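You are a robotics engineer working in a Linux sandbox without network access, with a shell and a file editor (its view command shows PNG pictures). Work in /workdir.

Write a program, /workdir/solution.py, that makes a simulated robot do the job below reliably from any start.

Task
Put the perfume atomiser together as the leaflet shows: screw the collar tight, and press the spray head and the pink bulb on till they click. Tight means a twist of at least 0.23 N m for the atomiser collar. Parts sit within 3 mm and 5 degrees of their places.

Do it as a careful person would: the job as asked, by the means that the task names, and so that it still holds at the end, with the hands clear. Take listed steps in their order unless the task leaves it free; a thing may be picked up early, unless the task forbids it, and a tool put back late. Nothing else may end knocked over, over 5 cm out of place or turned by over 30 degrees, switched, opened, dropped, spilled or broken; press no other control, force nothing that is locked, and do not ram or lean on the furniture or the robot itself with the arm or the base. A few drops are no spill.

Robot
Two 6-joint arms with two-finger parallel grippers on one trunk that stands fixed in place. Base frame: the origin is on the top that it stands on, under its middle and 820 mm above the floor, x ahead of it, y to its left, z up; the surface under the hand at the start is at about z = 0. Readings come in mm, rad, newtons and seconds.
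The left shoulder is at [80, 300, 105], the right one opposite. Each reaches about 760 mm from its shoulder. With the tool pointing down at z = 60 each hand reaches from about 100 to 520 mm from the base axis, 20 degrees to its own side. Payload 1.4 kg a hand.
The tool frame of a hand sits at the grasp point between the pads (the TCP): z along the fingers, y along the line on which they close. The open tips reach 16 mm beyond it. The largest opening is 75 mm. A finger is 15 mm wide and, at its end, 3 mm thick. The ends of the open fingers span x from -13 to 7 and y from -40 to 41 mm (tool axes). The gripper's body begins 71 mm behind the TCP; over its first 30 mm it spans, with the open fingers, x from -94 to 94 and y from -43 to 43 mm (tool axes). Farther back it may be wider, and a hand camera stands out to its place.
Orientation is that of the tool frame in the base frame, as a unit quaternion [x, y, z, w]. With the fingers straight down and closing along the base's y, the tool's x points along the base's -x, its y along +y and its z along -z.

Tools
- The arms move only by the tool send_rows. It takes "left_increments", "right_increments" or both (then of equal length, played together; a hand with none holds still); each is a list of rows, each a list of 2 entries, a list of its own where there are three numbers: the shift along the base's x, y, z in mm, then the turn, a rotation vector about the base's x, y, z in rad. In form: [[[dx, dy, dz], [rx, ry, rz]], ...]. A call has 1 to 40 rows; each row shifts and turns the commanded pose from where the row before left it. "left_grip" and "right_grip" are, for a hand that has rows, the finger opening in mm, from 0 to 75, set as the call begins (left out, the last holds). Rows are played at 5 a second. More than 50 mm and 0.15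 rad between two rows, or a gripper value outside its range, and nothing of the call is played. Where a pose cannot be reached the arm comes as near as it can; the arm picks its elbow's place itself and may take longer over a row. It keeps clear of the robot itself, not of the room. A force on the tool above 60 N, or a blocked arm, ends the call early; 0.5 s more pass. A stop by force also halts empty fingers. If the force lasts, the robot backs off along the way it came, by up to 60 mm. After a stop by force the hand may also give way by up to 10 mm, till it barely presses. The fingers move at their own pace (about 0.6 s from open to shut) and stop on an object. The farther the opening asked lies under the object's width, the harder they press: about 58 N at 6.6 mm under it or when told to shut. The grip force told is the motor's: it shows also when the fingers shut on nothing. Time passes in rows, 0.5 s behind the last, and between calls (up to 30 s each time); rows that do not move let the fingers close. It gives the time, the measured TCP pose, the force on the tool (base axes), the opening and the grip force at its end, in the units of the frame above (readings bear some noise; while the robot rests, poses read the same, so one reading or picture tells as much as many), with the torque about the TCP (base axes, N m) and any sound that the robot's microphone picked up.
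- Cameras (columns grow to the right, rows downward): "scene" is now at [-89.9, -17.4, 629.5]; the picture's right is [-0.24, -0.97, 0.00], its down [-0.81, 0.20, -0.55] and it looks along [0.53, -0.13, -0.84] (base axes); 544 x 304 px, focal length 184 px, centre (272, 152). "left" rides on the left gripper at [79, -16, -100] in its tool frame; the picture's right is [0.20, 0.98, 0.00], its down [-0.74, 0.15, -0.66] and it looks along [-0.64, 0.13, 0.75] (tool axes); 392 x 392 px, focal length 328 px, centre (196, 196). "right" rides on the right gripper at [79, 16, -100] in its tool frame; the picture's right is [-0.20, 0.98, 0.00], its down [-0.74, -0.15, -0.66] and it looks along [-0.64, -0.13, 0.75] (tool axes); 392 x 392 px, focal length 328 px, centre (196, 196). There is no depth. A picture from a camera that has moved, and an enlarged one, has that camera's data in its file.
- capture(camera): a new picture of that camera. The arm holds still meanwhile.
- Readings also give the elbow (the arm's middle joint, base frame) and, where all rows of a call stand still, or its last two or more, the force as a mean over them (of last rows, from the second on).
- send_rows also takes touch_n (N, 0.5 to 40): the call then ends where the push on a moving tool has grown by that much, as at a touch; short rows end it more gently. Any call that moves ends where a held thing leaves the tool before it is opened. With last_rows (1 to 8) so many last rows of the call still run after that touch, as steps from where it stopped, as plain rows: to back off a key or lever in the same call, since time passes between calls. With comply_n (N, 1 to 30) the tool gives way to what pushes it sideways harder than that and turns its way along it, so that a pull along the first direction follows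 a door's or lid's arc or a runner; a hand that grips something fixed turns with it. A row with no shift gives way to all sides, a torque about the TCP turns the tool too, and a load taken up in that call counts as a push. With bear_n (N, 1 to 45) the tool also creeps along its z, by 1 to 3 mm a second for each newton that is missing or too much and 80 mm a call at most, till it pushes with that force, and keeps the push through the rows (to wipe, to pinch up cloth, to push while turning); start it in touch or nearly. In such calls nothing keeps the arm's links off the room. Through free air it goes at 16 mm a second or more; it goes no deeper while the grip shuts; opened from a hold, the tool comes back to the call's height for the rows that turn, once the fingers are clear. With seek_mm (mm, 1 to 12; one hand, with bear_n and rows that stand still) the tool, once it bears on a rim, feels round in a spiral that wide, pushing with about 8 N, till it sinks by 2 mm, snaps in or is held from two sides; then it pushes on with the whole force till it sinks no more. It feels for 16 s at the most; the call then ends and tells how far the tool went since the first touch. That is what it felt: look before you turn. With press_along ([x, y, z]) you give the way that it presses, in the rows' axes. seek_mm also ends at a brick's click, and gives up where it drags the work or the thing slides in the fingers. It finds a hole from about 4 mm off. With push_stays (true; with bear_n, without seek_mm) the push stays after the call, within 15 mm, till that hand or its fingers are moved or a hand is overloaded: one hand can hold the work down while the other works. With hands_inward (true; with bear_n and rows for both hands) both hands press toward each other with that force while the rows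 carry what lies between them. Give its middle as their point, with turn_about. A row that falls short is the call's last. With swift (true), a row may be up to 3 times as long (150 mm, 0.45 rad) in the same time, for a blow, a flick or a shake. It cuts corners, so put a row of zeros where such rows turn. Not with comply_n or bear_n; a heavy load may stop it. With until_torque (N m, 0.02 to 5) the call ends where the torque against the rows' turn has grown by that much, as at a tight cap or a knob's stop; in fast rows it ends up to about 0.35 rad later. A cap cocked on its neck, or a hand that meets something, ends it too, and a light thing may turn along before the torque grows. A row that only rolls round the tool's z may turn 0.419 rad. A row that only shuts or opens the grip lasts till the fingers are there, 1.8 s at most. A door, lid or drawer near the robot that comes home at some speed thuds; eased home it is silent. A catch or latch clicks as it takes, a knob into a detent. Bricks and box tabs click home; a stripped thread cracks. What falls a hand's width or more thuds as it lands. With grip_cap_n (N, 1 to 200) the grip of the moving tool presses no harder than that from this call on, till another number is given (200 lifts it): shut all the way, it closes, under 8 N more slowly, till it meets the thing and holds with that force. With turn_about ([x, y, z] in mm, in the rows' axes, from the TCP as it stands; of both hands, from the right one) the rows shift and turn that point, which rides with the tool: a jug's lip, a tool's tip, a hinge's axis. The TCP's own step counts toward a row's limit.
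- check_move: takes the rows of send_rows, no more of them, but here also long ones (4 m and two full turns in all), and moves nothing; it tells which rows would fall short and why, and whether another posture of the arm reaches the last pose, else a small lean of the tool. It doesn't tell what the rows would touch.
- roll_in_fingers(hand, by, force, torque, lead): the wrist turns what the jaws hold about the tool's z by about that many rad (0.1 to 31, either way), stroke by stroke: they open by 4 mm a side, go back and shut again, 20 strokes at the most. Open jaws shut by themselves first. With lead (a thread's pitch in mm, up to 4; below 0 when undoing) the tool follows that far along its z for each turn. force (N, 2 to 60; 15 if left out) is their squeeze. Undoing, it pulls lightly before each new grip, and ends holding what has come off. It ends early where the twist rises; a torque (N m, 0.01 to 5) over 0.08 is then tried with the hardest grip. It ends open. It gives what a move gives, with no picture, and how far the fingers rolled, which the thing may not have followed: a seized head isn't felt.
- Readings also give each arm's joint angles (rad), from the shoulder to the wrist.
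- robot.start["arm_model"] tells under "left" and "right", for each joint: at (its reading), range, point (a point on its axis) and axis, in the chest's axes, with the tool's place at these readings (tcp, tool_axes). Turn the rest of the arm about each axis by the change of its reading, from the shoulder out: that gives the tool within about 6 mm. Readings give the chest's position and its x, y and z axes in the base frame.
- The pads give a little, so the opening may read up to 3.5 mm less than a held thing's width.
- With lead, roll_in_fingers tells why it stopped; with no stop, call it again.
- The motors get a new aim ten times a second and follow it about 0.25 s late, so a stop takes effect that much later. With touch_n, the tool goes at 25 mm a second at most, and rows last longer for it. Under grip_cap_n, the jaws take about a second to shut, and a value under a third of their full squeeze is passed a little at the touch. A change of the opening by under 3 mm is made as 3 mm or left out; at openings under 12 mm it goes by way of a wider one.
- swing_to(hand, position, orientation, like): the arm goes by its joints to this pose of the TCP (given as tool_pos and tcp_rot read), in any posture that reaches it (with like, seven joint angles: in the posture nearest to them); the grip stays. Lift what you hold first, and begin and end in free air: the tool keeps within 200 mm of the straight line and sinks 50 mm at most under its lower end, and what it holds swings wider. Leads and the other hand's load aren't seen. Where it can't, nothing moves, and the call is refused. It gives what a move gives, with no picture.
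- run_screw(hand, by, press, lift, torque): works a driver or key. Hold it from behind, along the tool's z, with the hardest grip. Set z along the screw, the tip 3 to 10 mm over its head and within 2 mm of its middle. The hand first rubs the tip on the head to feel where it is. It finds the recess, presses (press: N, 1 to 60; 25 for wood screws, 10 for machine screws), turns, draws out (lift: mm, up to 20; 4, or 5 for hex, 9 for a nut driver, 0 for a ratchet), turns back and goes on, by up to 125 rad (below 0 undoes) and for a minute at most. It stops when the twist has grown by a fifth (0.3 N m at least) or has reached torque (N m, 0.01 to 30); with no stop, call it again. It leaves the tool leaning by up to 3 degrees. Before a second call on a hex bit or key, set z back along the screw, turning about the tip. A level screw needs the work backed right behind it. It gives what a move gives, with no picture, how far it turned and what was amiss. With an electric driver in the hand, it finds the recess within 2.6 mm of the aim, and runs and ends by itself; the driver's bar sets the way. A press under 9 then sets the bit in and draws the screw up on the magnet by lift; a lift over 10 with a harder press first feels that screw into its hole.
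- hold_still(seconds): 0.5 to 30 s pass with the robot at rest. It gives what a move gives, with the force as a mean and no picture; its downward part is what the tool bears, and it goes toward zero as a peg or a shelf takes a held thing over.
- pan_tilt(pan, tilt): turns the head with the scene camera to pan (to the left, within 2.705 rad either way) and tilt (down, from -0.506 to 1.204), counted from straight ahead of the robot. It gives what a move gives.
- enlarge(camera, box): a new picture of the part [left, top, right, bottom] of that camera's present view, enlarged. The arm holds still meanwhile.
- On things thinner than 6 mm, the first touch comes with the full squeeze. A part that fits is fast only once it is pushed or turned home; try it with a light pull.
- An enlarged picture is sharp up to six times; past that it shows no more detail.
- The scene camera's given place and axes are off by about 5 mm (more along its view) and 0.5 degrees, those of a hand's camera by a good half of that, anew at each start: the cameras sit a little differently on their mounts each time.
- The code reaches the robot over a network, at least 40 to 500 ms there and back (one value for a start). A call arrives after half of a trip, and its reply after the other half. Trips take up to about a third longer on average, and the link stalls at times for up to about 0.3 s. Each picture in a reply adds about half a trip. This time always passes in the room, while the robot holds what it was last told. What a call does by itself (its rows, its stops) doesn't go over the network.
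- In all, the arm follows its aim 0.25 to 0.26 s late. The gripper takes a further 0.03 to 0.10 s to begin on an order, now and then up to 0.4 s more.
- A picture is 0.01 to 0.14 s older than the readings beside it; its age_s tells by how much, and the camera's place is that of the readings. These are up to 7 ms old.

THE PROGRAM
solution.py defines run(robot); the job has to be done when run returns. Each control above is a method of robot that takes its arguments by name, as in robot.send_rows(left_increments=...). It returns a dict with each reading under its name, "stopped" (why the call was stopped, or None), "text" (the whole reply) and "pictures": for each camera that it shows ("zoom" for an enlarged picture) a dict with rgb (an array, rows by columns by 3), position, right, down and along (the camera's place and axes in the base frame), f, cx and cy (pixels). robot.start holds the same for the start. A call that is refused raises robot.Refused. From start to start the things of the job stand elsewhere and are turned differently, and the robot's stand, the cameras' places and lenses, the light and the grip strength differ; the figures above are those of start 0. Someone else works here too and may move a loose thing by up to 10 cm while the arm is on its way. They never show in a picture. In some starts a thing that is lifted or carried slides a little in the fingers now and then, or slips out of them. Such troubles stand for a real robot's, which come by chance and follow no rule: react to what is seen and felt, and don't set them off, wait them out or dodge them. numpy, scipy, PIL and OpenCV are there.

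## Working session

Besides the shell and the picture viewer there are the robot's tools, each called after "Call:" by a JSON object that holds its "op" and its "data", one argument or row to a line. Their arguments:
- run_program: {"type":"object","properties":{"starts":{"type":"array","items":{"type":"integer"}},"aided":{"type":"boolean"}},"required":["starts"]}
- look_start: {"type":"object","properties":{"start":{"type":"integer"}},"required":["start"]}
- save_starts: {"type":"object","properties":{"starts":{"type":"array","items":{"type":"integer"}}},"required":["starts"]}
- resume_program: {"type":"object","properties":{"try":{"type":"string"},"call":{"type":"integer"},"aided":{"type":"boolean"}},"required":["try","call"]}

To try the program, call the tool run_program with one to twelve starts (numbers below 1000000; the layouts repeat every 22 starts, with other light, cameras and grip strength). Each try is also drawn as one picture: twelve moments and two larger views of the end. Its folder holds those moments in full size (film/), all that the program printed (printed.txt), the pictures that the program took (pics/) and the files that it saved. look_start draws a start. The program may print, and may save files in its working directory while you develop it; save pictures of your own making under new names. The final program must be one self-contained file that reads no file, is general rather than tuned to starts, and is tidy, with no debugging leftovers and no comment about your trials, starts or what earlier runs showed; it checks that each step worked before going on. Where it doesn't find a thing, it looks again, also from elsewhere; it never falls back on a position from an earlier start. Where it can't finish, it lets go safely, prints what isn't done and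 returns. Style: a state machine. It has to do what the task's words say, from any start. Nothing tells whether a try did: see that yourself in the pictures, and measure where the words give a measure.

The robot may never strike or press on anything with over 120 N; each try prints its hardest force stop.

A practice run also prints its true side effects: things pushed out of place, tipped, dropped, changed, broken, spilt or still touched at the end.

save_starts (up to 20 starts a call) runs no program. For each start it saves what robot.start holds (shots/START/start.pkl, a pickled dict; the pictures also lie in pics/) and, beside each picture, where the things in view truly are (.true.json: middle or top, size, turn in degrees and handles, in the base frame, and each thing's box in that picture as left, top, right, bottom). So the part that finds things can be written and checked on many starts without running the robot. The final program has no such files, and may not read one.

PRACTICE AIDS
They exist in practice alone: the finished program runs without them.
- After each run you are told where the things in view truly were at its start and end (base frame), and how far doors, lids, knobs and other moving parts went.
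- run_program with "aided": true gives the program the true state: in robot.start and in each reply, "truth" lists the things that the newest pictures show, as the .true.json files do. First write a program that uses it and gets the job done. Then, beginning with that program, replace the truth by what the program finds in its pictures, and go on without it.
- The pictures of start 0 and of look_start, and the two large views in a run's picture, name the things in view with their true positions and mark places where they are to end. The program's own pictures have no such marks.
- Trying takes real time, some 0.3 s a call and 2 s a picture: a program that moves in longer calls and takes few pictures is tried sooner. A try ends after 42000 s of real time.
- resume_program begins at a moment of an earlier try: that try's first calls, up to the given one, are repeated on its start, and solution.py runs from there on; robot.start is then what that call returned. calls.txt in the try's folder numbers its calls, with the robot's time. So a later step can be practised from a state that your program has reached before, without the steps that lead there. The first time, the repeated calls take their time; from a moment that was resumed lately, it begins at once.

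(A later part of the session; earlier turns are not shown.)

```bash
cd /workdir && cat src/d_board.py src/e_shape.py src/f_kit.py
```

```text
# ------------------------------------------------------ board and calibration

MAT_HALF = np.array([184.6, 88.85])
BOARD_HALF, BOARD_THICK = np.array([190.0, 95.0]), 8.0


def mat_gain(shots):
    """Colour gains that give the board's blue mat its nominal colour."""
    pixels = np.vstack([blur(s.rgb, 2)[::3, ::3][s.hand_mask()[::3, ::3] == 0] for s in shots]) + 3
    red, green, blue = pixels.T
    pixels = pixels[(red < 150) & (green > 45) & (blue > 0.8 * green) & (green > 0.85 * red)]
    if len(pixels) < 500:
        raise Trouble("the parts board is not in view")
    cold = np.log(pixels[:, 1] * pixels[:, 2] / pixels[:, 0] ** 2)
    return (MAT_COLOUR / np.median(pixels[cold > np.percentile(cold, 70) - 0.2], 0)).astype(np.float32)


def mat_mask(shot, gain):
    """The pixels that have the mat's colour."""
    if "mat" not in shot.cache:
        red, green, blue = cv2.split(blur(shot.rgb * gain, 0.9) + 3)
        mask = (blue > 1.22 * red) & (blue > 0.95 * green) & (green > 1.08 * red) & (green < 215)
        shot.cache["mat"] = cv2.morphologyEx(mask.astype(np.uint8), cv2.MORPH_OPEN, np.ones((3, 3)))
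    return shot.cache["mat"]


def mat_borders(shot, gain):
    """Straight stretches of the mat's border as pairs of pixels, the mat lying to their left in the room."""
    mask = mat_mask(shot, gain) & (1 - shot.hand_mask())
    contours = cv2.findContours(mask, cv2.RETR_EXTERNAL, cv2.CHAIN_APPROX_NONE)[0]
    largest = max([cv2.contourArea(c) for c in contours], default=0)
    if largest < 3000:
        return []
    whole = np.vstack([c[:, 0] for c in contours if cv2.contourArea(c) > 0.15 * largest]) + 0.5
    soft = blur(mask.astype(np.float32), 2.5)
    normals = -unit(sample(cv2.merge([cv2.Sobel(soft, -1, 1, 0), cv2.Sobel(soft, -1, 0, 1)]), whole))
    image = blur(shot.rgb * gain, 0.8)
    beyond = sample(image, whole + 3.5 * normals)
    keep = ((beyond[:, 0] > 1.4 * beyond[:, 2]) & (sample(shot.hand_mask(), whole + 3.5 * normals) == 0)
            & (whole.min(1) > 4) & ((shot.size - whole).min(1) > 4))
    points, normals = whole[keep], normals[keep]
    steps = np.arange(-3, 4.6, 0.25)
    warmth = sample(image[..., 0] - image[..., 2], points[:, None] + steps[:, None] * normals[:, None])
    rise = np.clip(np.diff(warmth, axis=1), 0, None) ** 3
    points = points + normals * (rise @ (steps[1:] - 0.125) / (rise.sum(1) + 1e-9))[:, None]
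    borders = []
    while len(points) > 30:
        best = np.zeros(len(points), bool)
        for i in range(0, len(points), 6):
            middle, normal = points[i], normals[i]
            for band in (2.5, 1.5, 0.8):
                on = (np.abs((points - middle) @ normal) < band) & (normals @ normal > 0.9)
                if on.sum() < 10:
                    break
                middle = points[on].mean(0)
                across = np.linalg.svd(points[on] - middle, full_matrices=False)[2][1]
                normal = across * np.sign(across @ normal)
            if on.sum() > best.sum():
                best, line = on, (middle, normal)
        if best.sum() < 32:
            break
        middle, normal = line
        along = np.array([normal[1], -normal[0]])
        ends = np.percentile((points[best] - middle) @ along, [8, 92])
        if ((whole - middle) @ normal).max() < 4:
            borders.append(middle + 0.75 * normal + ends[:, None] * along)
        points, normals = points[~best], normals[~best]
    return borders


class Board:
    """The parts board: middle of its mat, heading of its long side, and the scale of the kit."""

    def __init__(self, middle, yaw, scale):
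        self.middle, self.yaw, self.scale = np.asarray(middle, float), yaw, scale

    def point(self, u, v, z=0.0):
        return self.middle + self.scale * rot_z(self.yaw) @ [u, v, z]

    def local(self, points):
        return (points - self.middle) @ rot_z(self.yaw) / self.scale

    def corners(self):
        return np.array([self.point(*(MAT_HALF * s), -0.9) for s in ((1, -1), (1, 1), (-1, 1), (-1, -1))])

    def side_of(self, shot, border):
        """Index of the corner at which the side that a border belongs to begins, and their angle."""
        a, b = shot.on_level(border, self.middle[2])
        quarters = (heading(b - a) - self.yaw) / (np.pi / 2) - 1
        return int(np.round(quarters)) % 4, abs(quarters - np.round(quarters)) * np.pi / 2


def rough_board(shots, gain):
    """The board from pictures of a camera that is not yet calibrated."""
    pieces = [s.on_level(b, 0.0) for s in shots for b in mat_borders(s, gain)]
    pieces = np.array([p for p in pieces if norm(p[:, :2] - SHOULDERS["right"][:2]).max() < 750]).reshape(-1, 2, 3)
    if len(pieces) < 3:
        raise Trouble("the parts board is not in view")
    spans = pieces[:, 1] - pieces[:, 0]
    lengths, headings = norm(spans), np.arctan2(spans[:, 1], spans[:, 0])
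    yaw = np.angle(lengths @ np.exp(4j * headings)) / 4 - np.pi / 2
    quarters = (headings - yaw) / (np.pi / 2) - 1
    sides = np.where(np.abs(quarters - np.round(quarters)) < 0.2, np.round(quarters) % 4, -1)
    local = pieces.mean(1) @ rot_z(yaw)
    middle = np.zeros(3)
    for axis in (0, 1):
        guesses = [np.median(local[sides == side, axis]) - sign * MAT_HALF[axis]
                   for side, sign in ((axis, 1), (axis + 2, -1)) if (sides == side).any()]
        if not guesses or np.ptp(guesses) > 120:
            raise Trouble("the parts board is not wholly in view")
        middle[axis] = np.mean(guesses)
    return Board(rot_z(yaw) @ middle, yaw, 1.0)


def calibrate(arm, board, views, marks=(), known=None):
    """Fits the arm (joint offsets, camera mount) and the board to pictures; one of the two may be known.

    views holds (shot, borders); marks holds (shot, point on the board, its pixel, its distance in kit units).
    Returns the board and the misfit in pixels.
    """
    shots = [view[0] for view in views] + [mark[0] for mark in marks]
    lines = [(shot, border, board.side_of(shot, border)) for shot, borders in views for border in borders]
    lines = [(shot, border, side) for shot, border, (side, angle) in lines if angle < 0.25]
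    if len({side for _, _, side in lines}) < (2 if known else 4):
        raise Trouble("too few sides of the parts board were seen")
    spread = np.r_[0.003, [0.015] * 2, [0.05] * 3, 2, 2, 4, [0.005] * 3, 0, 0, 0, 100, 100, 15, 0.3, 0.06]
    prior = np.r_[np.zeros(12), SHOULDERS[arm.name], board.middle, board.yaw, board.scale]
    if known == "board":
        spread[0], spread[12:15], spread[15:] = 0.02, (20, 20, 6), 0
    elif known == "arm":
        prior[:12], spread[:12], spread[[17, 19]] = np.r_[arm.offsets, arm.mount_shift, arm.mount_turn], 0, 0
    else:
        prior[17], prior[19] = 0.0, 1.0

    def adopt(x):
        values = prior + x * spread
        arm.offsets, arm.mount_shift, arm.mount_turn, arm.shoulder = np.split(values[:15], [6, 9, 12])
        for shot in shots:
            shot.locate(arm)
        return Board(values[15:18], values[18], values[19])

    def misfit(x):
        trial = adopt(x)
        corners = trial.corners()
        errors = []
        for shot, border, side in lines:
            plane = unit(np.cross(corners[side] - shot.place, corners[(side + 1) % 4] - shot.place))
            errors.extend(shot.rays(border) @ plane * arm.focal)
        for shot, local, pixel, distance in marks:
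            point = trial.point(*local)
            errors.extend((shot.project(point) - pixel) * arm.focal / shot.f)
            errors.append(100 * (norm(point - shot.place) / trial.scale / distance - 1))
        return np.array(errors)

    def cost(x, knee):
        errors = misfit(x)
        return np.r_[np.sign(errors) * knee * np.sqrt(np.log1p((errors / knee) ** 2)) / 0.4, x]

    x = np.zeros(len(prior))
    for knee in (8.0, 2.0, 0.8):
        x = least_squares(cost, x, max_nfev=15, args=(knee,)).x
    return adopt(x), float(np.percentile(np.abs(misfit(x)), 75))


# ------------------------------------------------------------------ shapes

class Lathe:
    """A round or many-sided solid. Each profile row holds radius, height, and whether that rim shows as an edge."""

    def __init__(self, profile, origin=(0, 0, 0), axes=np.eye(3), holes=(), flanks=True, sides=0):
        self.radii, self.heights, marks = np.array(profile, float).T
        self.rims = [(r, z) for r, z, mark in zip(self.radii, self.heights, marks) if mark] + list(holes)
        self.origin, self.axes, self.flanks, self.sides = np.array(origin, float), axes, flanks and not sides, sides

    def raised(self, height, turn=0.0):
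        other = copy.copy(self)
        other.origin, other.axes = rot_z(turn) @ self.origin + UP * height, rot_z(turn) @ self.axes
        return other

    def facing(self, bearings):
        """The headings of the surface's normals at given bearings round the axis."""
        return np.round(bearings * self.sides / (2 * np.pi)) * 2 * np.pi / self.sides if self.sides else bearings

    def bounds(self):
        a = np.arange(0.5, 8) * np.pi / 4
        ring = np.c_[np.cos(a), np.sin(a), 0 * a] / np.cos(a - self.facing(a))[:, None]
        return self.origin + np.vstack([ring * r + UP * z for r, z in zip(self.radii, self.heights)]) @ self.axes.T

    def covers(self, points):
        x, y, z = np.moveaxis((points - self.origin) @ self.axes, -1, 0)
        out = np.hypot(x, y)
        if self.sides:
            out *= np.cos(np.arctan2(y, x) - self.facing(np.arctan2(y, x)))
        return ((out < np.interp(z, self.heights, self.radii) - 0.12)
                & (z > self.heights[0] + 0.05) & (z < self.heights[-1] - 0.05))

    def edges(self, eye, spacing):
        """Points and directions of the rims and of the outline as seen from the eye."""
        eye = (eye - self.origin) @ self.axes
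        points, directions = [np.zeros((0, 3))], [np.zeros((0, 3))]
        for r, z in self.rims:
            a = np.linspace(0, 2 * np.pi, int(6 * min(r, 16) / spacing) + 6, endpoint=False)
            normal = self.facing(a)
            out = r / np.cos(a - normal)
            points.append(np.c_[out * np.cos(a), out * np.sin(a), np.full_like(a, z)])
            directions.append(np.c_[-np.sin(normal), np.cos(normal), 0 * a])
        for r0, r1, z0, z1 in zip(self.radii, self.radii[1:], self.heights, self.heights[1:]):
            if not self.flanks or z1 - z0 < 0.5:
                continue
            cosine = (r0 + (r1 - r0) * (eye[2] - z0) / (z1 - z0)) / max(norm(eye[:2]), 1e-6)
            count = int(np.hypot(r1 - r0, z1 - z0) / spacing + 0.7)
            for a in heading(eye) + np.arccos(np.clip(cosine, -1, 1)) * np.array([1, -1]) if abs(cosine) < 1 else ():
                start, end = rot_z(a) @ [r0, 0, z0], rot_z(a) @ [r1, 0, z1]
                points.append(start + (end - start) * (np.arange(count)[:, None] + 0.5) / max(count, 1))
                directions.append(np.tile(unit(end - start), (count, 1)))
        return self.origin + np.vstack(points) @ self.axes.T, np.vstack(directions) @ self.axes.T


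class Thing:
    """A part: its shape, the kit's scale, and the pose of its foot."""

    def __init__(self, shape, scale, p, R=np.eye(3)):
        self.shape, self.scale, self.p, self.R = shape, scale, np.array(p, float), R

    @property
    def axis(self):
        return self.R[:, 2]

    def point(self, height):
        return self.p + self.axis * height * self.scale

    def posed(self, p, R=None):
        return Thing(self.shape, self.scale, p, self.R if R is None else R)

    def shaped(self, shape):
        return Thing(shape, self.scale, self.p, self.R)

    def section(self, low, high=np.inf):
        """The pieces of the thing whose tops lie between two heights."""
        return self.shaped([lathe for lathe in self.shape if low < lathe.bounds()[:, 2].max() < high])

    def changed(self, step):
        return self.posed(self.p + step[:3], rot(step[3:]) @ self.R)

    def swung(self, pivot, vector):
        turn = rot(vector)
        return self.posed(pivot + turn @ (self.p - pivot), turn @ self.R)

    def leeway(self, shift, turn=0.0, axes=np.eye(3), about=None):
        """The steps of one standard deviation each by which the pose may be off, as columns."""
        lever = np.zeros(3) if about is None else self.p - about
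        shifts, turns = axes * np.maximum(shift, 1e-3), axes * np.maximum(turn, 1e-5)
        return np.block([[shifts, np.cross(turns.T, lever).T], [np.zeros((3, 3)), turns]])

    def to_room(self, points):
        return self.p + self.scale * points @ self.R.T

    def bounds(self, lowest=-np.inf):
        """Points round the thing, from a level over its foot upward."""
        points = self.to_room(np.vstack([lathe.bounds() for lathe in self.shape]))
        return points[points[:, 2] >= self.p[2] + lowest * self.scale]

    @property
    def middle(self):
        heights = (self.bounds() - self.p) @ self.axis
        return self.p + self.axis * (heights.min() + heights.max()) / 2

    def posts(self):
        """Upright posts (x, y, radius, top) that enclose the thing."""
        clouds = [self.to_room(lathe.bounds()) for lathe in self.shape]
        middles = [(cloud.min(0) + cloud.max(0))[:2] / 2 for cloud in clouds]
        return np.array([(*middle, norm(cloud[:, :2] - middle).max(), cloud[:, 2].max())
                         for middle, cloud in zip(middles, clouds)])

    def hides(self, points, eye):
        """Which points of the room this thing hides from the eye."""
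        points, eye = (points - self.p) @ self.R / self.scale, (eye - self.p) @ self.R / self.scale
        way = points[:, None] + unit(eye - points)[:, None] * np.geomspace(0.4, 90, 40)[:, None]
        return np.any([lathe.covers(way).any(1) for lathe in self.shape], axis=0)

    def edges(self, shot, others=(), spacing=0.8):
        """Points and directions, in the room, of the edges that show in a picture."""
        eye = (shot.place - self.p) @ self.R / self.scale
        pieces = [lathe.edges(eye, max(spacing, 2.5 / shot.pixels_per_mm(self.p))) for lathe in self.shape]
        points = self.to_room(np.vstack([piece[0] for piece in pieces]))
        directions = np.vstack([piece[1] for piece in pieces]) @ self.R.T
        pixels = shot.project(points)
        shows = (pixels.min(1) > 3) & ((shot.size - pixels).min(1) > 3) & ~shot.behind_fingers(points)
        for thing in (self, *others):
            shows[shows] = ~thing.hides(points[shows], shot.place)
        return points[shows], directions[shows]


# ------------------------------------------------------------ edge matching

def gradients(shot, sigma):
    """The picture's structure as three channels (xx, xy, yy), with strong edges levelled off."""
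    if sigma not in shot.cache:
        image = blur(np.log(shot.rgb + 20), sigma)
        gx, gy = cv2.Sobel(image, -1, 1, 0) / 8, cv2.Sobel(image, -1, 0, 1) / 8
        tensor = cv2.merge([(gx * gx).sum(2), (gx * gy).sum(2), (gy * gy).sum(2)])
        power = tensor[..., 0] + tensor[..., 2]
        shot.cache[sigma] = tensor / (power + (0.035 / sigma) ** 2 + 3 * np.median(power))[..., None]
    return shot.cache[sigma]


def normals_of(shot, points, directions):
    along = unit(shot.project(points + 0.1 * directions) - shot.project(points))
    return np.stack([-along[..., 1], along[..., 0]], -1)


def edge_score(shot, pixels, normals, sigma):
    """How clearly the picture has an edge across each normal: near 1 if so, near 0 or below if not."""
    xx, xy, yy = np.moveaxis(sample(gradients(shot, sigma), pixels), -1, 0)
    nx, ny = normals[..., 0], normals[..., 1]
    inside = (pixels.min(-1) > 0) & ((shot.size - pixels).min(-1) > 0)
    return ((xx - yy) * (nx * nx - ny * ny) + 4 * xy * nx * ny) * inside


def grid(reach, step, axes=np.eye(3)[:2]):
    """Shifts that fill a disc."""
    steps = np.arange(-int(reach / step), int(reach / step) + 1) * step
    return np.array([[a, b] for a in steps for b in steps if np.hypot(a, b) <= reach]) @ axes


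def shift_scores(thing, shots, shifts, step, others=(), doubt=10):
    """How well the thing's edges match the pictures at each shift; doubt counts as that many points not matched."""
    total, count = np.zeros(len(shifts)), doubt
    for shot in shots:
        points, directions = thing.edges(shot, others, 1.5)
        if len(points):
            sigma = max(1.0, round(0.45 * step * shot.pixels_per_mm(thing.p)))
            pixels = shot.project(points + shifts[:, None])
            total += edge_score(shot, pixels, normals_of(shot, points, directions), sigma).sum(1)
            count += len(points)
    return total / count


def best_pose(trials, shots, shifts, step, others=()):
    """Of several turned copies of a thing, the one that matches the pictures best, at its best shift."""
    scores = np.array([shift_scores(trial, shots, shifts, step, others) for trial in trials])
    which, shift = np.unravel_index(scores.argmax(), scores.shape)
    return trials[which].posed(trials[which].p + shifts[shift])


def best_shift(thing, shots, reach, step=0.4, others=(), axes=np.eye(3)[:2]):
    """The thing shifted to where its edges match the pictures best."""
    return best_pose([thing], shots, grid(reach, step, axes), step, others)


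def best_spin(thing, shots, reach, others=()):
    """The thing turned about its axis to where its edges match the pictures best."""
    trials = [thing.posed(thing.p, thing.R @ rot_z(a)) for a in np.linspace(-reach, reach, 2 * int(reach / 0.05) + 1)]
    return max(trials, key=lambda trial: shift_scores(trial, shots, grid(0.8, 0.4), 0.5, others).max())


def edge_offsets(shot, pixels, normals, reach):
    """For each pixel, how far along its normal the most fitting edge lies, and how clear that edge is."""
    if "soft" not in shot.cache:
        shot.cache["soft"] = blur(np.sqrt(shot.rgb + 5), 1.0)
    steps = np.arange(-np.ceil(reach) - 1, np.ceil(reach) + 1.1, 0.5)
    line = pixels[:, None] + steps[:, None] * normals[:, None]
    side = normals[:, None, ::-1] * [1.5, -1.5]
    colours = sum(sample(shot.cache["soft"], line + k * side) for k in (-1, 0, 1)) / 3
    slope, steps = norm(colours[:, 2:] - colours[:, :-2]), steps[1:-1]
    peak = (slope[:, 1:-1] >= slope[:, :-2]) & (slope[:, 1:-1] > slope[:, 2:])
    clear = slope[:, 1:-1] ** 2 / (slope[:, 1:-1] ** 2 + 0.2 ** 2) * peak
    clear *= np.clip(edge_score(shot, line[:, 2:-2], normals[:, None], 1.0) * 2, 0, 1)
    best = (clear * np.exp(-0.7 * (steps[1:-1] / reach) ** 2)).argmax(1)
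    rows = np.arange(len(best))
    before, at, after = slope[rows, best], slope[rows, best + 1], slope[rows, best + 2]
    return steps[best + 1] + 0.25 * (after - before) / np.maximum(2 * at - before - after, 1e-3), clear[rows, best]


def refine(thing, leeway, shots, start, others=()):
    """Fits the pose of a thing to the edges in pictures. Returns it with the share of its edges that were found."""
    now = start
    belief = np.linalg.inv(leeway @ leeway.T)
    for reach in (1.2, 0.9, 0.6, 0.5, 0.4, 0.4):
        matrix, pull = belief.copy(), belief @ np.r_[thing.p - now.p, rot_vector(thing.R @ now.R.T)]
        found = []
        for shot in shots:
            points, directions = now.edges(shot, others)
            if len(points) < 8:
                continue
            zoom = shot.pixels_per_mm(now.p)
            pixels, normals = shot.project(points), normals_of(shot, points, directions)
            offsets, clear = edge_offsets(shot, pixels, normals, max(2.0, reach * zoom))
            motions = [e + 0 * points for e in np.eye(3)] + [np.cross(e, points - now.p) for e in np.eye(3)]
            rows = np.array([((shot.project(points + 1e-3 * m) - pixels) * normals).sum(1) for m in motions]).T / 1e-3
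            noise = 0.5 + 0.2 * reach * zoom
            trust = clear / (1 + (offsets / noise) ** 2) / noise ** 2 * min(1.0, 25 / len(points))
            matrix += rows.T @ (rows * trust[:, None])
            pull += rows.T @ (offsets * trust)
            found.append(np.mean((clear > 0.3) & (np.abs(offsets) < 0.7 + 0.2 * zoom)))
        now = now.changed(np.linalg.solve(matrix, pull))
    return now, float(np.mean(found or [0.0]))


def match(thing, shots, reach, rise=1.0, tilt=0.002, spin=0.0, others=()):
    """Looks for a standing thing round its expected pose. Returns it as found, and the share of its edges seen."""
    start = best_shift(thing, shots, reach, max(0.4, reach / 25), others)
    if spin:
        start = best_shift(best_spin(start, shots, spin, others), shots, 2.5, 0.4, others)
    return refine(start, start.leeway([4, 4, rise], [tilt, tilt, min(spin, 0.1)]), shots, start, others)


# --------------------------------------------------------------------- kit

BODY_TOP, NECK_TOP, FLANGE_TOP, STEM_TOP, TUBE_END = 61.8, 78.8, 2.0, 26.0, -58.5
RING_TOP, COLLAR_TOP, HEAD_DECK, SPIGOT_TOP, BULB_MIDDLE, BULB_TOP = 4.0, 19.1, 19.2, 31.2, 32.3, 54.8
SHAPES = {
    "flacon": [Lathe([(9.4, BODY_TOP, 1), (9.4, NECK_TOP, 1)], holes=[(6.1, NECK_TOP)]),
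               Lathe([(29.55, 9, 1), (29.55, 46.4, 1)], holes=[(25.95, 47.1)], sides=8),
               Lathe([(25.5, 47.3, 0), (20, 55, 0), (9, 61, 0)], flanks=False)],
    "tube": [Lathe([(8.95, 0, 1), (8.95, FLANGE_TOP, 1), (3.97, FLANGE_TOP + 0.01, 0), (3.97, 23, 0),
                    (2.9, STEM_TOP, 1)]),
             Lathe([(1.2, TUBE_END, 1), (2.0, -56, 0), (2.0, -18.01, 0), (2.6, -18, 0), (5.45, -14, 0), (5.45, 0, 0)])],
    "ring": [Lathe([(9.0, 0, 1), (9.0, RING_TOP, 1)], holes=[(4.5, RING_TOP)])],
    "collar": [Lathe([(16.1, 0, 1), (16.1, COLLAR_TOP, 1)], holes=[(4.7, COLLAR_TOP)])],
    "head": [Lathe([(8.9, 0, 1), (8.9, HEAD_DECK, 1), (4.0, HEAD_DECK + 0.01, 0), (4.0, 29, 0), (2.9, SPIGOT_TOP, 1)]),
             Lathe([(2.5, 7, 0), (2.5, 16, 0), (1.3, 22.2, 0)], (0, 0, 16.3), rot_x(np.pi / 2 - 0.03))],
    "bulb": [Lathe([(8.05, 0, 1), (8.05, 12, 0)]),
             Lathe([(19.2 * np.cos(t), BULB_MIDDLE + 22.3 * np.sin(t), 0) for t in np.linspace(-1.2, 1.43, 16)],
                   holes=[(2.45, 54.5)])],
}
PEDESTAL = Lathe([(6.6, -10, 1), (6.6, 0, 0)])
STANDS = {
    "tube": ((-84.8, 25.2, 62.5), [Lathe([(10.95, -62.5, 1), (10.95, 0, 1)])]),
    "ring": ((-85.0, -30.0, 10.0), [PEDESTAL, Lathe([(3.85, 0, 0), (3.85, 6.4, 0), (2.8, 9, 1)])]),
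    "head": ((80.75, -31.4, 10.0), [PEDESTAL]),
    "bulb": ((148.5, -4.5, 10.0), [PEDESTAL]),
}
SEATS = {"tube": NECK_TOP, "ring": NECK_TOP + FLANGE_TOP, "collar": 68.0, "head": 93.0, "bulb": 93.0 + HEAD_DECK}
NOZZLE_OVER_LABEL = np.pi / 2
THREAD, LEAD = 7.0, 2.0 / (2 * np.pi)

# How a thing is gripped: height and width there, how far down the fingers, squeeze, and tilts of the tool to choose from.
Grip = namedtuple("Grip", "height width reach force tilts")
GRIPS = {
    "flacon": Grip(72.0, 18.8, 9.0, 40, (0.0,)),
    "tube": Grip(16.5, 7.9, 5.0, 25, (0.3, 0.15)),
    "ring": Grip(2.0, 18.0, 12.0, 10, (0.0,)),
    "collar": Grip(11.0, 32.2, 9.0, 200, (0.0,)),
    "head": Grip(11.0, 17.8, 8.0, 200, (0.2, 0.1, 0.0, -0.15, -0.3)),
    "bulb": Grip(BULB_MIDDLE, 38.0, 5.0, 200, (0.3, 0.15)),
}

# How the fingertips bear on the parts that click home.
PUSHES = {"head": Grip(HEAD_DECK + 6, 0.0, 12.0, 200, ()), "bulb": Grip(BULB_MIDDLE, 30.0, 31.0, 200, ())}

# Heights of the mouth of a part, and of the tip on the flacon that the mouth has to pass.
MOUTHS = {"tube": TUBE_END, "ring": 0.0, "collar": 17.0, "head": 0.0, "bulb": 0.0}
TIPS = {"tube": NECK_TOP, "ring": NECK_TOP + STEM_TOP, "collar": NECK_TOP + STEM_TOP, "head": NECK_TOP + STEM_TOP,
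        "bulb": SEATS["head"] + SPIGOT_TOP}


def assembly(seats):
    """The shape of the flacon with parts on it at the given heights. Its x axis points through the label."""
    return SHAPES["flacon"] + [lathe.raised(z, NOZZLE_OVER_LABEL) for name, z in seats.items() for lathe in SHAPES[name]]
```

```bash
cd /workdir && cat src/g_room.py src/h_survey.py src/i_search.py src/k_1plan.py
```

```text
# ------------------------------------------------------------ room and paths

FINGERTIPS, PLAY = 16.0, 22.0
FINGER_BALLS = np.array([
    (x, thick / 2, z, thick / 2)
    for z, back, front, thick in ((14.5, -4, 3, 3), (8, -7, 3, 4.5), (0, -11, 3, 6), (-12, -19, 2, 9),
                                  (-24, -28, 1, 13), (-36, -38, 0, 17), (-48, -50, -2, 21), (-60, -72, -3, 24))
    for x in np.linspace(back, front, int((front - back) / max(0.7 * thick, 5)) + 2)])
BODY_BALLS = np.array(
    [(x, y, -80, 12) for x in np.linspace(-83, -1, 6) for y in np.linspace(-33, 33, 5)]
    + [(-44, 0, -110, 34), (-44, 0, -135, 34), (-44, 0, -166, 46), (-44, 0, -230, 60), (88, 18, -110, 17)]
    + [(x, 3 + x / 6, -120 + x / 9, 7) for x in range(-10, 75, 10)])


def hand_balls(arm, p, R, opening):
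    """Centres and radii of balls that fill the gripper, its camera and what it holds."""
    finger = FINGER_BALLS + [0, opening / 2, 0, 0]
    balls = np.vstack([finger, finger * [1, -1, 1, 1], BODY_BALLS * [1, np.sign(arm.camera_place[1]), 1, 1]])
    if arm.held:
        balls = np.vstack([balls, np.pad(arm.held.bounds(), ((0, 0), (0, 1)))])
    return p + balls[:, :3] @ R.T, balls[:, 3]


class Room:
    """What a hand has to keep clear of: upright posts on the board, the clutter round it, and the robot."""

    # Beyond so far to the left of, to the right of, or behind the board's middle, things may stand so high.
    CLUTTER = ((360, 228, 108, 45), (360, 410, 132, 115), (560, 410, 1000, 175), (560, 560, 1000, 280))
    ROBOT = np.array([(*SHOULDERS["right"][:2], 88, 260), (*SHOULDERS["left"][:2], 88, 260), (0, 0, 80, 700)])

    def __init__(self, arms):
        self.arms = arms
        self.board = None
        self.posts = {"robot": self.ROBOT}

    def gaps(self, points, without=()):
        """Distance of each point to the nearest post or to the clutter."""
        gap = points[:, 2] - 120
        if self.board:
            u, v, _ = self.board.local(points).T * self.board.scale
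            gap = np.min([np.maximum(points[:, 2] - top, np.min([left + u, right - u, behind - v], 0))
                          for left, right, behind, top in self.CLUTTER], 0)
        posts = [posts for name, posts in self.posts.items() if name not in without]
        if posts:
            posts = np.vstack(posts)
            beside, above = cdist(points[:, :2], posts[:, :2]) - posts[:, 2], points[:, 2:] - posts[:, 3]
            gap = np.minimum(gap, np.maximum(beside, above).min(1))
        return gap

    def clearance(self, arm, p, R, opening, without=()):
        """How near a hand at this pose, with what it holds, comes to anything but what is named."""
        centres, radii = hand_balls(arm, p, R, opening)
        gaps = self.gaps(centres, without)
        if self.board:
            tips = ((centres - p) @ R[:, 2] > -5) | (radii == 0)
            gaps = np.minimum(gaps, centres[:, 2] - self.board.middle[2] + 22 * tips)
        for other in self.arms:
            if other is not arm and "hands" not in without and norm(other.pose[0] - p) < 400:
                there, sizes = hand_balls(other, *other.pose, other.opening)
                gaps = np.minimum(gaps, (cdist(centres, there) - sizes).min(1) - 15)
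        return (gaps - radii).min()

    def ease(self, arm, poses, width, without=()):
        """How freely a hand, open and shut on a width, can take poses: from 12 (with room to spare) to below 0."""
        ease = min(12.0, *[120 * (joint_margin(arm.joints_for(*pose)) - 0.035) for pose in poses])
        for opening in (min(75.0, width + PLAY), width - 3):
            if ease >= 0:
                ease = min(ease, *[self.clearance(arm, *pose, opening, without) for pose in poses])
        return ease


def travel(arm, room, p, R):
    """Goes up, across above everything, and down to a pose."""
    p0, R0 = arm.aimed_pose
    goal = arm.joints_for(p, R)
    if joint_margin(goal) < 0:
        raise Trouble("a pose is out of reach")

    def column(q, foot, frame, level):
        heights = np.linspace(foot[2], level, max(0, int(np.ceil((level - foot[2]) / 20))) + 1)[1:]
        return [q] + [arm.joints_near(np.r_[foot[:2], z], frame) for z in heights]

    tallest = max([posts[:, 3].max() for name, posts in room.posts.items() if name != "robot"], default=0)
    for level in np.arange(tallest + 28, 350, 10.0):
        rise, sink = column(arm.aim, p0, R0, level), column(goal, p, R, level)[::-1]
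        if np.isnan(rise + sink).any():
            break
        across = arm.arc(rise[-1], sink[0], 0.5)
        if all(room.clearance(arm, *arm.pose_at(q), arm.opening, ["robot"]) > 9 for q in across):
            stops = rise + sink
            return arm.run([q for a, b in zip(stops, stops[1:]) for q in arm.arc(a, b)])
    raise Trouble("no free way for the hand")


def viewpoints(arm, room, target, bearing, nearest=140, least_tilt=0.0):
    """Free poses of the TCP from which the camera sees a point, the nearest and best turned first."""
    place, axes = arm.camera_in_tool()
    poses = []
    for turn in (0, 0.25, -0.25, 0.5, -0.5, 0.9, -0.9, 1.4, -1.4, 2.0, -2.0):
        for tilt in least_tilt + np.array([0.0, 0.15, 0.3, 0.45]):
            R = rot(-rot_z(arm.outward(target))[:, 1] * tilt) @ tool_frame(bearing + turn)
            for distance in range(nearest, nearest + 180, 20):
                for row in (0.0, -0.17, -0.33):
                    p = target - R @ (place + distance * axes @ [0, np.sin(row), np.cos(row)])
                    poses.append((distance + 110 * abs(turn) + 30 * tilt + 40 * row, p, R))
    for _, p, R in sorted(poses, key=lambda pose: pose[0]):
        if joint_margin(arm.joints_for(p, R)) > 0.04 and room.clearance(arm, p, R, arm.opening) > 10:
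            yield p, R


# ------------------------------------------------------------------ survey

SURVEY = np.array([[-0.4, -0.25, 1.75, 1.45, 1.3, 1.8], [-0.05, -0.65, 1.7, 1.4, 1.3, 1.85],
                   [0.4, -0.55, 1.65, 1.45, 1.0, 1.8], [0.4, -0.45, 1.65, 1.35, 1.05, 1.65],
                   [0.35, -0.4, 1.85, 1.35, 0.8, 1.85], [-0.3, -0.2, 1.55, 1.45, 1.5, 1.85]])
POSTURE_LOW = np.array([-0.9, -0.7, 1.2, 0.7, 1.15, -1.7])
POSTURE_HIGH = np.array([1.3, 0.5, 2.3, 1.5, 2.0, 1.7])


def free_postures(arm, room, count=4000):
    """Joint angles, spread over the work space, at which the hand is clear of everything."""
    postures = np.random.default_rng(0).uniform(POSTURE_LOW, POSTURE_HIGH, (count, 6))
    poses = [arm.pose_at(q) for q in postures]
    return [(q, pose) for q, pose in zip(postures, poses)
            if 150 < pose[0][2] < 240 and room.clearance(arm, *pose, 75.0) > 18]


def in_clear_view(arm, points, pose):
    """Which points show in the part of the picture that the fingers leave free."""
    u, v = (arm.pixel_of(points, pose) / arm.picture_size).T
    return (np.abs(u - 0.5) < 0.46) & (v > 0.04) & (v < 0.56)


def border_postures(arm, board, candidates, count):
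    """Postures as unlike each other as can be that show a corner of the mat, every corner in turn."""
    corners = board.corners()
    showing = []
    for i, corner in enumerate(corners):
        arms = corner + 70 * unit(corners[[i - 1, (i + 1) % 4]] - corner)
        showing.append([q for q, pose in candidates if in_clear_view(arm, np.vstack([corner, arms]), pose).all()])
    chosen = []
    for postures in [np.array(found) for found in showing if found] * count:
        taken = np.array(chosen + list(SURVEY[:3]))
        chosen.append(postures[norm((postures[:, None] - taken) * [0.5, 1, 1, 2, 2, 1]).min(1).argmax()])
    return sorted(chosen[:count], key=lambda q: -q[5])


# ------------------------------------------------------------------ search

SEARCH_HALF = BOARD_HALF + [110, 105]

# The ways in which a thing may rest: its tilt, its roll about its own axis, the headings that look unlike each other,
# and the radius of its foot if it can stand tipped over the board's edge.
Rest = namedtuple("Rest", "tilt roll headings foot")
ALL_ROUND = np.arange(32) * np.pi / 16
RESTS = {
    "flacon": [Rest(0, 0, np.arange(3) * np.pi / 12, 26)],
    "tube": [Rest(1.69, 0, ALL_ROUND, 0), Rest(1.35, 0, ALL_ROUND, 0)],
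    "ring": [Rest(0, 0, [0], 9)],
    "collar": [Rest(0, 0, [0], 16), Rest(np.pi / 2, 0, ALL_ROUND[:16:2], 0)],
    "head": [Rest(0, 0, ALL_ROUND[::2], 0)] + [Rest(np.pi / 2, roll, ALL_ROUND[::2], 0) for roll in (0.35, 2.79)],
    "bulb": [Rest(0, 0, [0], 0), Rest(1.24, 0, ALL_ROUND[::2], 0)],
}


def beyond_edge(board, p):
    """How far a point lies outside the board, in kit units, and the direction that leads off it."""
    local = board.local(p)[:2]
    axis = (np.abs(local) - BOARD_HALF).argmax()
    return abs(local[axis]) - BOARD_HALF[axis], rot_z(board.yaw)[:, axis] * np.sign(local[axis])


def at_rest(board, p, radius):
    """The pose of a round foot at a place: flat on the board or the table, or tipped over the board's edge."""
    out, away = beyond_edge(board, p)
    if out <= 0 or out >= radius:
        return np.r_[p[:2], board.middle[2] - (out > 0) * BOARD_THICK * board.scale], np.eye(3)
    tilt = np.arcsin(min(0.6, BOARD_THICK / (radius + out)))
    return np.r_[p[:2], board.middle[2] - out * np.tan(tilt) * board.scale], rot(np.cross(UP, away) * tilt)


def standing_poses(board, radius, step):
    """Poses with shifts about them that cover all the ways a thing may stand on or near the board."""
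    axes = rot_z(board.yaw).T[:2] * board.scale
    span = np.arange(-20, 20, step)
    tile = np.array([[a, b] for a in span for b in span])
    for u in np.arange(20 - SEARCH_HALF[0], SEARCH_HALF[0], 40):
        for v in np.arange(20 - SEARCH_HALF[1], SEARCH_HALF[1], 40):
            out = (np.abs(tile + [u, v]) - BOARD_HALF).max(1)
            for level, there in ((0.0, out < 2), (-BOARD_THICK, out > radius - 2)):
                if there.any():
                    yield board.point(u, v, level), np.eye(3), tile[there] @ axes
    for axis, sign in ((0, 1), (0, -1), (1, 1), (1, -1)) if radius else ():
        strip = tile[np.abs(tile[:, axis]) < radius / 3] @ axes
        for along in np.arange(20 - BOARD_HALF[1 - axis], BOARD_HALF[1 - axis], 38):
            for out in (0.25 * radius, 0.75 * radius):
                local = np.roll([sign * (BOARD_HALF[axis] + out), along], axis)
                yield *at_rest(board, board.point(*local), radius), strip


def likely_places(shape, board, rest, shots, count=3):
    """The poses of a shape resting in one way that match the pictures best, well apart, each with its score."""
    lying = Thing(shape, board.scale, np.zeros(3), rot_y(rest.tilt) @ rot_z(rest.roll))
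    foot = -np.r_[lying.middle[:2], lying.bounds()[:, 2].min() * (rest.tilt > 0)]
    found = []
    for p, R, shifts in standing_poses(board, rest.foot, 2.0):
        middle = p + foot + lying.middle
        showing = [shot for shot in shots if (np.abs(shot.project(middle) / shot.size - 0.5) < 0.5).all()]
        for turn in [R @ rot_z(yaw) for yaw in rest.headings]:
            thing = lying.posed(p + turn @ foot, turn @ lying.R)
            scores = shift_scores(thing, showing, shifts, 2.0, doubt=60)
            found.append((scores.max(), thing.posed(thing.p + shifts[scores.argmax()])))
    best = []
    for score, thing in sorted(found, key=lambda entry: -entry[0]):
        if len(best) < count and all(norm(thing.p - other.p) > 20 for _, other in best):
            say('   candidate', thing.middle, thing.axis, score)  #D
            best.append((score, thing))
    return best


def own_share(name, thing, shots):
    """The share of a thing's edges, without those of its stand, that each picture shows by itself."""
    count = len(SHAPES[name] if name in STANDS else thing.shape)
    part, stand = thing.shaped(thing.shape[:count]), thing.shaped(thing.shape[count:])
    return np.mean([match(part, [shot], 2, tilt=0.02, others=[stand])[1] for shot in shots])


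def label_scores(flacon, shot):
    """For each facet of the flacon, how clearly a picture shows a line of print on it."""
    y, z = np.meshgrid(np.arange(-11, 11.1, 0.2), np.arange(15, 41.1, 0.2))
    scores = np.zeros(8)
    for k in range(8):
        turn = rot_z(k * np.pi / 4)
        points = flacon.to_room(np.stack([29.6 + 0 * y, y, z], -1) @ turn.T)
        pixels = shot.project(points)
        facing = (flacon.R @ turn)[:, 0] @ unit((shot.place - points.mean((0, 1))) * [1, 1, 0])
        if facing > 0.7 and np.abs(pixels / shot.size - 0.5).max() < 0.5 and not sample(shot.hand_mask(), pixels).any():
            patch = blur(sample(np.log(shot.rgb.sum(2) + 60), pixels), 1)
            strokes = cv2.blur(np.abs(np.diff(patch, axis=1)), (13, 15))
            rows = np.percentile(strokes[:, 20:-20], 25, axis=1)
            scores[k] = rows[35:-35].max() / (np.percentile(rows, 30) + 0.001)
    return scores


# ---------------------------------------------------------------- planning

STROKE, LAST_TWIST, TWIST_OPENING = 3.53, 0.44, 48.0


def grasp_pose(thing, grip, R):
    """The tool's pose for a grip. A low thing is taken nearer the fingertips, so that they clear its support."""
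    middle = thing.point(grip.height)
    depth = middle[2] - thing.bounds()[:, 2].min() - 0.5 - 5 * abs(R[2, 0])
    return middle - max(grip.reach, FINGERTIPS + depth / R[2, 2]) * R[:, 2], R


def lift_for(name):
    return 72.0 if name == "tube" else 22.0


def head_ease(arm, room, head, R, flacon):
    """How freely a hand that takes the head like R clears the nozzle, and can set it over the label."""
    turn = flacon.R @ rot_z(NOZZLE_OVER_LABEL) @ head.R.T
    p, frame = grasp_pose(head.posed(flacon.point(SEATS["head"]), turn @ head.R), GRIPS["head"], turn @ R)
    return min(40 * (0.7 - abs(heading(-head.R[:, 1] @ R))),
               room.ease(arm, [(p, frame), (p + 28 * UP, frame)], GRIPS["head"].width, ["flacon", "hands"]))


def best_grasp(arm, room, name, thing, flacons):
    """The easiest way to take a part: its ease, the tool's frame, and which of the flacon's poses suits it."""
    grip, best = GRIPS[name], (-np.inf, -np.inf, None, None)
    choices = [(abs(turn) + 2 * rank, turn, tilt)
               for rank, tilt in enumerate(grip.tilts) for turn in np.arange(-1.95, 2, 0.15)]
    for cost, turn, tilt in sorted(choices):
        if 12 - cost < best[0]:
            break
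        p, R = grasp_pose(thing, grip, turn_onto(UP, thing.axis) @ tool_frame(arm.outward(thing.p) + turn, tilt))
        ease = room.ease(arm, [(p, R), (p + lift_for(name) * UP, R)], grip.width, [name, name + " stand"])
        flacon = flacons[0]
        if name == "head" and ease - cost > best[0]:
            eases = [head_ease(arm, room, thing, R, flacon) for flacon in flacons]
            ease, flacon = min(ease, max(eases)), flacons[int(np.argmax(eases))]
        best = max(best, (ease - cost, ease, R, flacon), key=lambda entry: entry[0])
    return best[1:]


def best_regrip(arm, room, name, thing):
    """The frame of the tool, as nearly along a leaning or lying part as can be, and its tilt against the part."""
    grip, choices = GRIPS[name], []
    for yaw in np.arange(0, 2 * np.pi, 0.1):
        for tilt in np.arange(-3.1, 3.1, 0.1):
            R = turn_onto(UP, thing.axis) @ tool_frame(yaw, tilt)
            if R[2, 2] < -0.7 and abs(R[2, 1]) < 0.08:
                choices.append((abs(tilt) + 2 * abs(R[2, 1]), tilt, R))
    for need in (4, 0, -3):
        for _, tilt, R in sorted(choices, key=lambda choice: choice[0]):
            p = grasp_pose(thing, grip, R)[0]
            if room.ease(arm, [(p, R), (p + 12 * UP, R)], grip.width, [name, name + " stand"]) > need:
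                return R, tilt
    raise Trouble("the %s cannot be reached" % name)


def best_set_down(scene, tilt, width):
    """A pose of the tool with that tilt which sets the held part down on a free place of the board."""
    arm, board = scene.arm, scene.board
    places = [p for p in board.middle + grid(190, 10) if beyond_edge(board, p)[0] < -28 and 215 < arm.radius(p) < 370]
    free = scene.room.gaps(np.array(places))
    for i in np.argsort(-free):
        for turn in (1.5, -1.5, 1.0, -1.0, 0.0):
            R = tool_frame(arm.outward(places[i]) + turn, tilt)
            points = arm.held.bounds() @ R.T
            p = places[i] - np.r_[points[:, :2].mean(0), points[:, 2].min()]
            if scene.room.ease(arm, [(p, R), (p + 12 * UP, R)], width) > 4:
                return p, R
    raise Trouble("there is no place to set the part down")


def best_entry(arm, room, name, flacon):
    """The easiest pose of the tool that has the held part upright over the flacon."""
    outward = arm.outward(flacon.p)
    frames = [tool_frame(outward + turn) for turn in sorted(np.arange(-2.5, 2.6, 0.5), key=abs)]
    if name == "collar":
        frames = [tool_frame(outward + STROKE / 2)]
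    if name == "head":
        frames = [flacon.R @ rot_z(NOZZLE_OVER_LABEL) @ arm.held.R.T]
    over = flacon.point(TIPS[name] + max(0.0, MOUTHS[name]) + 11)
    ways = [[arm.pose_to_bring(MOUTHS[name], over, R), arm.pose_to_bring(0, flacon.point(SEATS[name]), R)] for R in frames]
    return max(ways, key=lambda poses: room.ease(arm, poses, arm.opening, ["flacon"]))[0]


def twist_poses(flacon, bearing):
    """Poses for the last twist. Left hand: above, holding. Right hand: standing off, gripping, turned."""
    R = tool_frame(bearing, 1.0)
    holding = flacon.p + 38 * UP - 10 * R[:, 2]
    gripping, turned = [(flacon.point(SEATS["collar"] + 10) - 9 * frame[:, 2], frame)
                        for frame in (tool_frame(bearing + k * LAST_TWIST / 2, -0.62) for k in (1, -1))]
    standing_off = (gripping[0] - 39 * gripping[1][:, 2], gripping[1])
    return [(holding + 60 * UP, R), (holding, R)], [standing_off, gripping, turned]


def best_twist(right, left, room, flacon):
    """The ease and the bearing of the easiest way for both hands to take the flacon."""
    gone, best = ["flacon", "tube", "ring", "collar", "hands"], (-np.inf, -np.inf, None)
    for aside in sorted(np.arange(-0.5, 0.51, 0.05), key=abs):
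        if 12 - 8 * abs(aside) < best[0]:
            break
        bearing = right.outward(flacon.p) - 2.0 + aside
        left_poses, right_poses = twist_poses(flacon, bearing)
        ease = min(room.ease(left, left_poses, 62.0, gone), room.ease(right, right_poses, TWIST_OPENING - PLAY, gone))
        best = max(best, (ease - 8 * abs(aside), ease, bearing), key=lambda entry: entry[0])
    return best[1:]


def facings(arm, flacon, bearing):
    """The flacon turned so that a pair of facets lies along a bearing; label toward the arm first."""
    yaws = sorted(bearing + np.arange(8) * np.pi / 4, key=lambda yaw: -abs(wrap(yaw - arm.outward(flacon.p))))
    return [flacon.posed(flacon.p, rot_z(yaw)) for yaw in yaws]


def work_pose(scene, left, p, need, unhindered):
    """The flacon at a place, turned for the last steps; None if the work left is not that easy there."""
    right, room = scene.arm, copy.copy(scene.room)
    flacon = Thing(assembly({"tube": SEATS["tube"], "collar": SEATS["collar"]}), scene.board.scale, p)
    room.posts = {**room.posts, "flacon": np.vstack([flacon.posts(), [*p[:2], 22, flacon.point(TIPS["bulb"])[2]]])}
    strokes = [(flacon.point(z), tool_frame(right.outward(p) + turn))
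               for z, turn in ((134, STROKE / 2), (102, 0.0), (102, -STROKE / 2))]
    if room.ease(right, strokes, GRIPS["collar"].width, ["flacon", "tube", "hands"]) < need:
        return None
    ease, bearing = best_twist(right, left, room, flacon)
    if ease < need:
        return None
    choices = facings(right, flacon, bearing)
    for name, best in unhindered.items():
        ease, _, chosen = best_grasp(right, room, name, scene.things[name], choices)
        if best > 0 and ease < min(need, best - 1):
            return None
        choices = [chosen] if name == "head" else choices
    return choices[0]


def best_work_pose(scene, left):
    """Where the flacon should stand: where it is if that will do, else near by with a free straight way there."""
    flacon, board, arm = scene.flacon, scene.board, scene.arm
    out = beyond_edge(board, flacon.p)[0]
    stays = angle_between(flacon.axis, UP) < 0.05 and (out < -20 or out > 33) and 245 < arm.radius(flacon.p) < 375
    spots = []
    for p in flacon.p + grid(280, 14):
        out, radius = beyond_edge(board, p)[0], arm.radius(p)
        if (out < -32 or out > 45) and 258 < radius < 360:
            way = np.linspace(flacon.p, p, 30) * [1, 1, 0] + UP * board.middle[2]
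            gaps = scene.room.gaps(way, ["flacon"]) - 33 * board.scale
            if gaps.min() >= min(8.0, gaps[0] - 0.5) and gaps[-1] > 14:
                spots.append((norm(p - flacon.p) + 150 * (out > 0) + max(0, radius - 330), at_rest(board, p, 26)[0]))
    spots = [p for _, p in sorted(spots, key=lambda spot: spot[0])]
    room = copy.copy(scene.room)
    room.posts = {name: posts for name, posts in room.posts.items() if name != "flacon"}
    turned = facings(arm, flacon.posed((spots + [flacon.p])[0]), 0.0)
    unhindered = {name: best_grasp(arm, room, name, scene.things[name], turned)[0] for name in SEATS if name in scene.things}
    for need, places in ((2, [flacon.p] * int(stays)), (9, spots), (5, spots), (0.5, [flacon.p] * int(stays) + spots)):
        for p in places:
            pose = work_pose(scene, left, p, need, unhindered)
            if pose:
                return pose
    raise Trouble("there is no place to work on the flacon")
```

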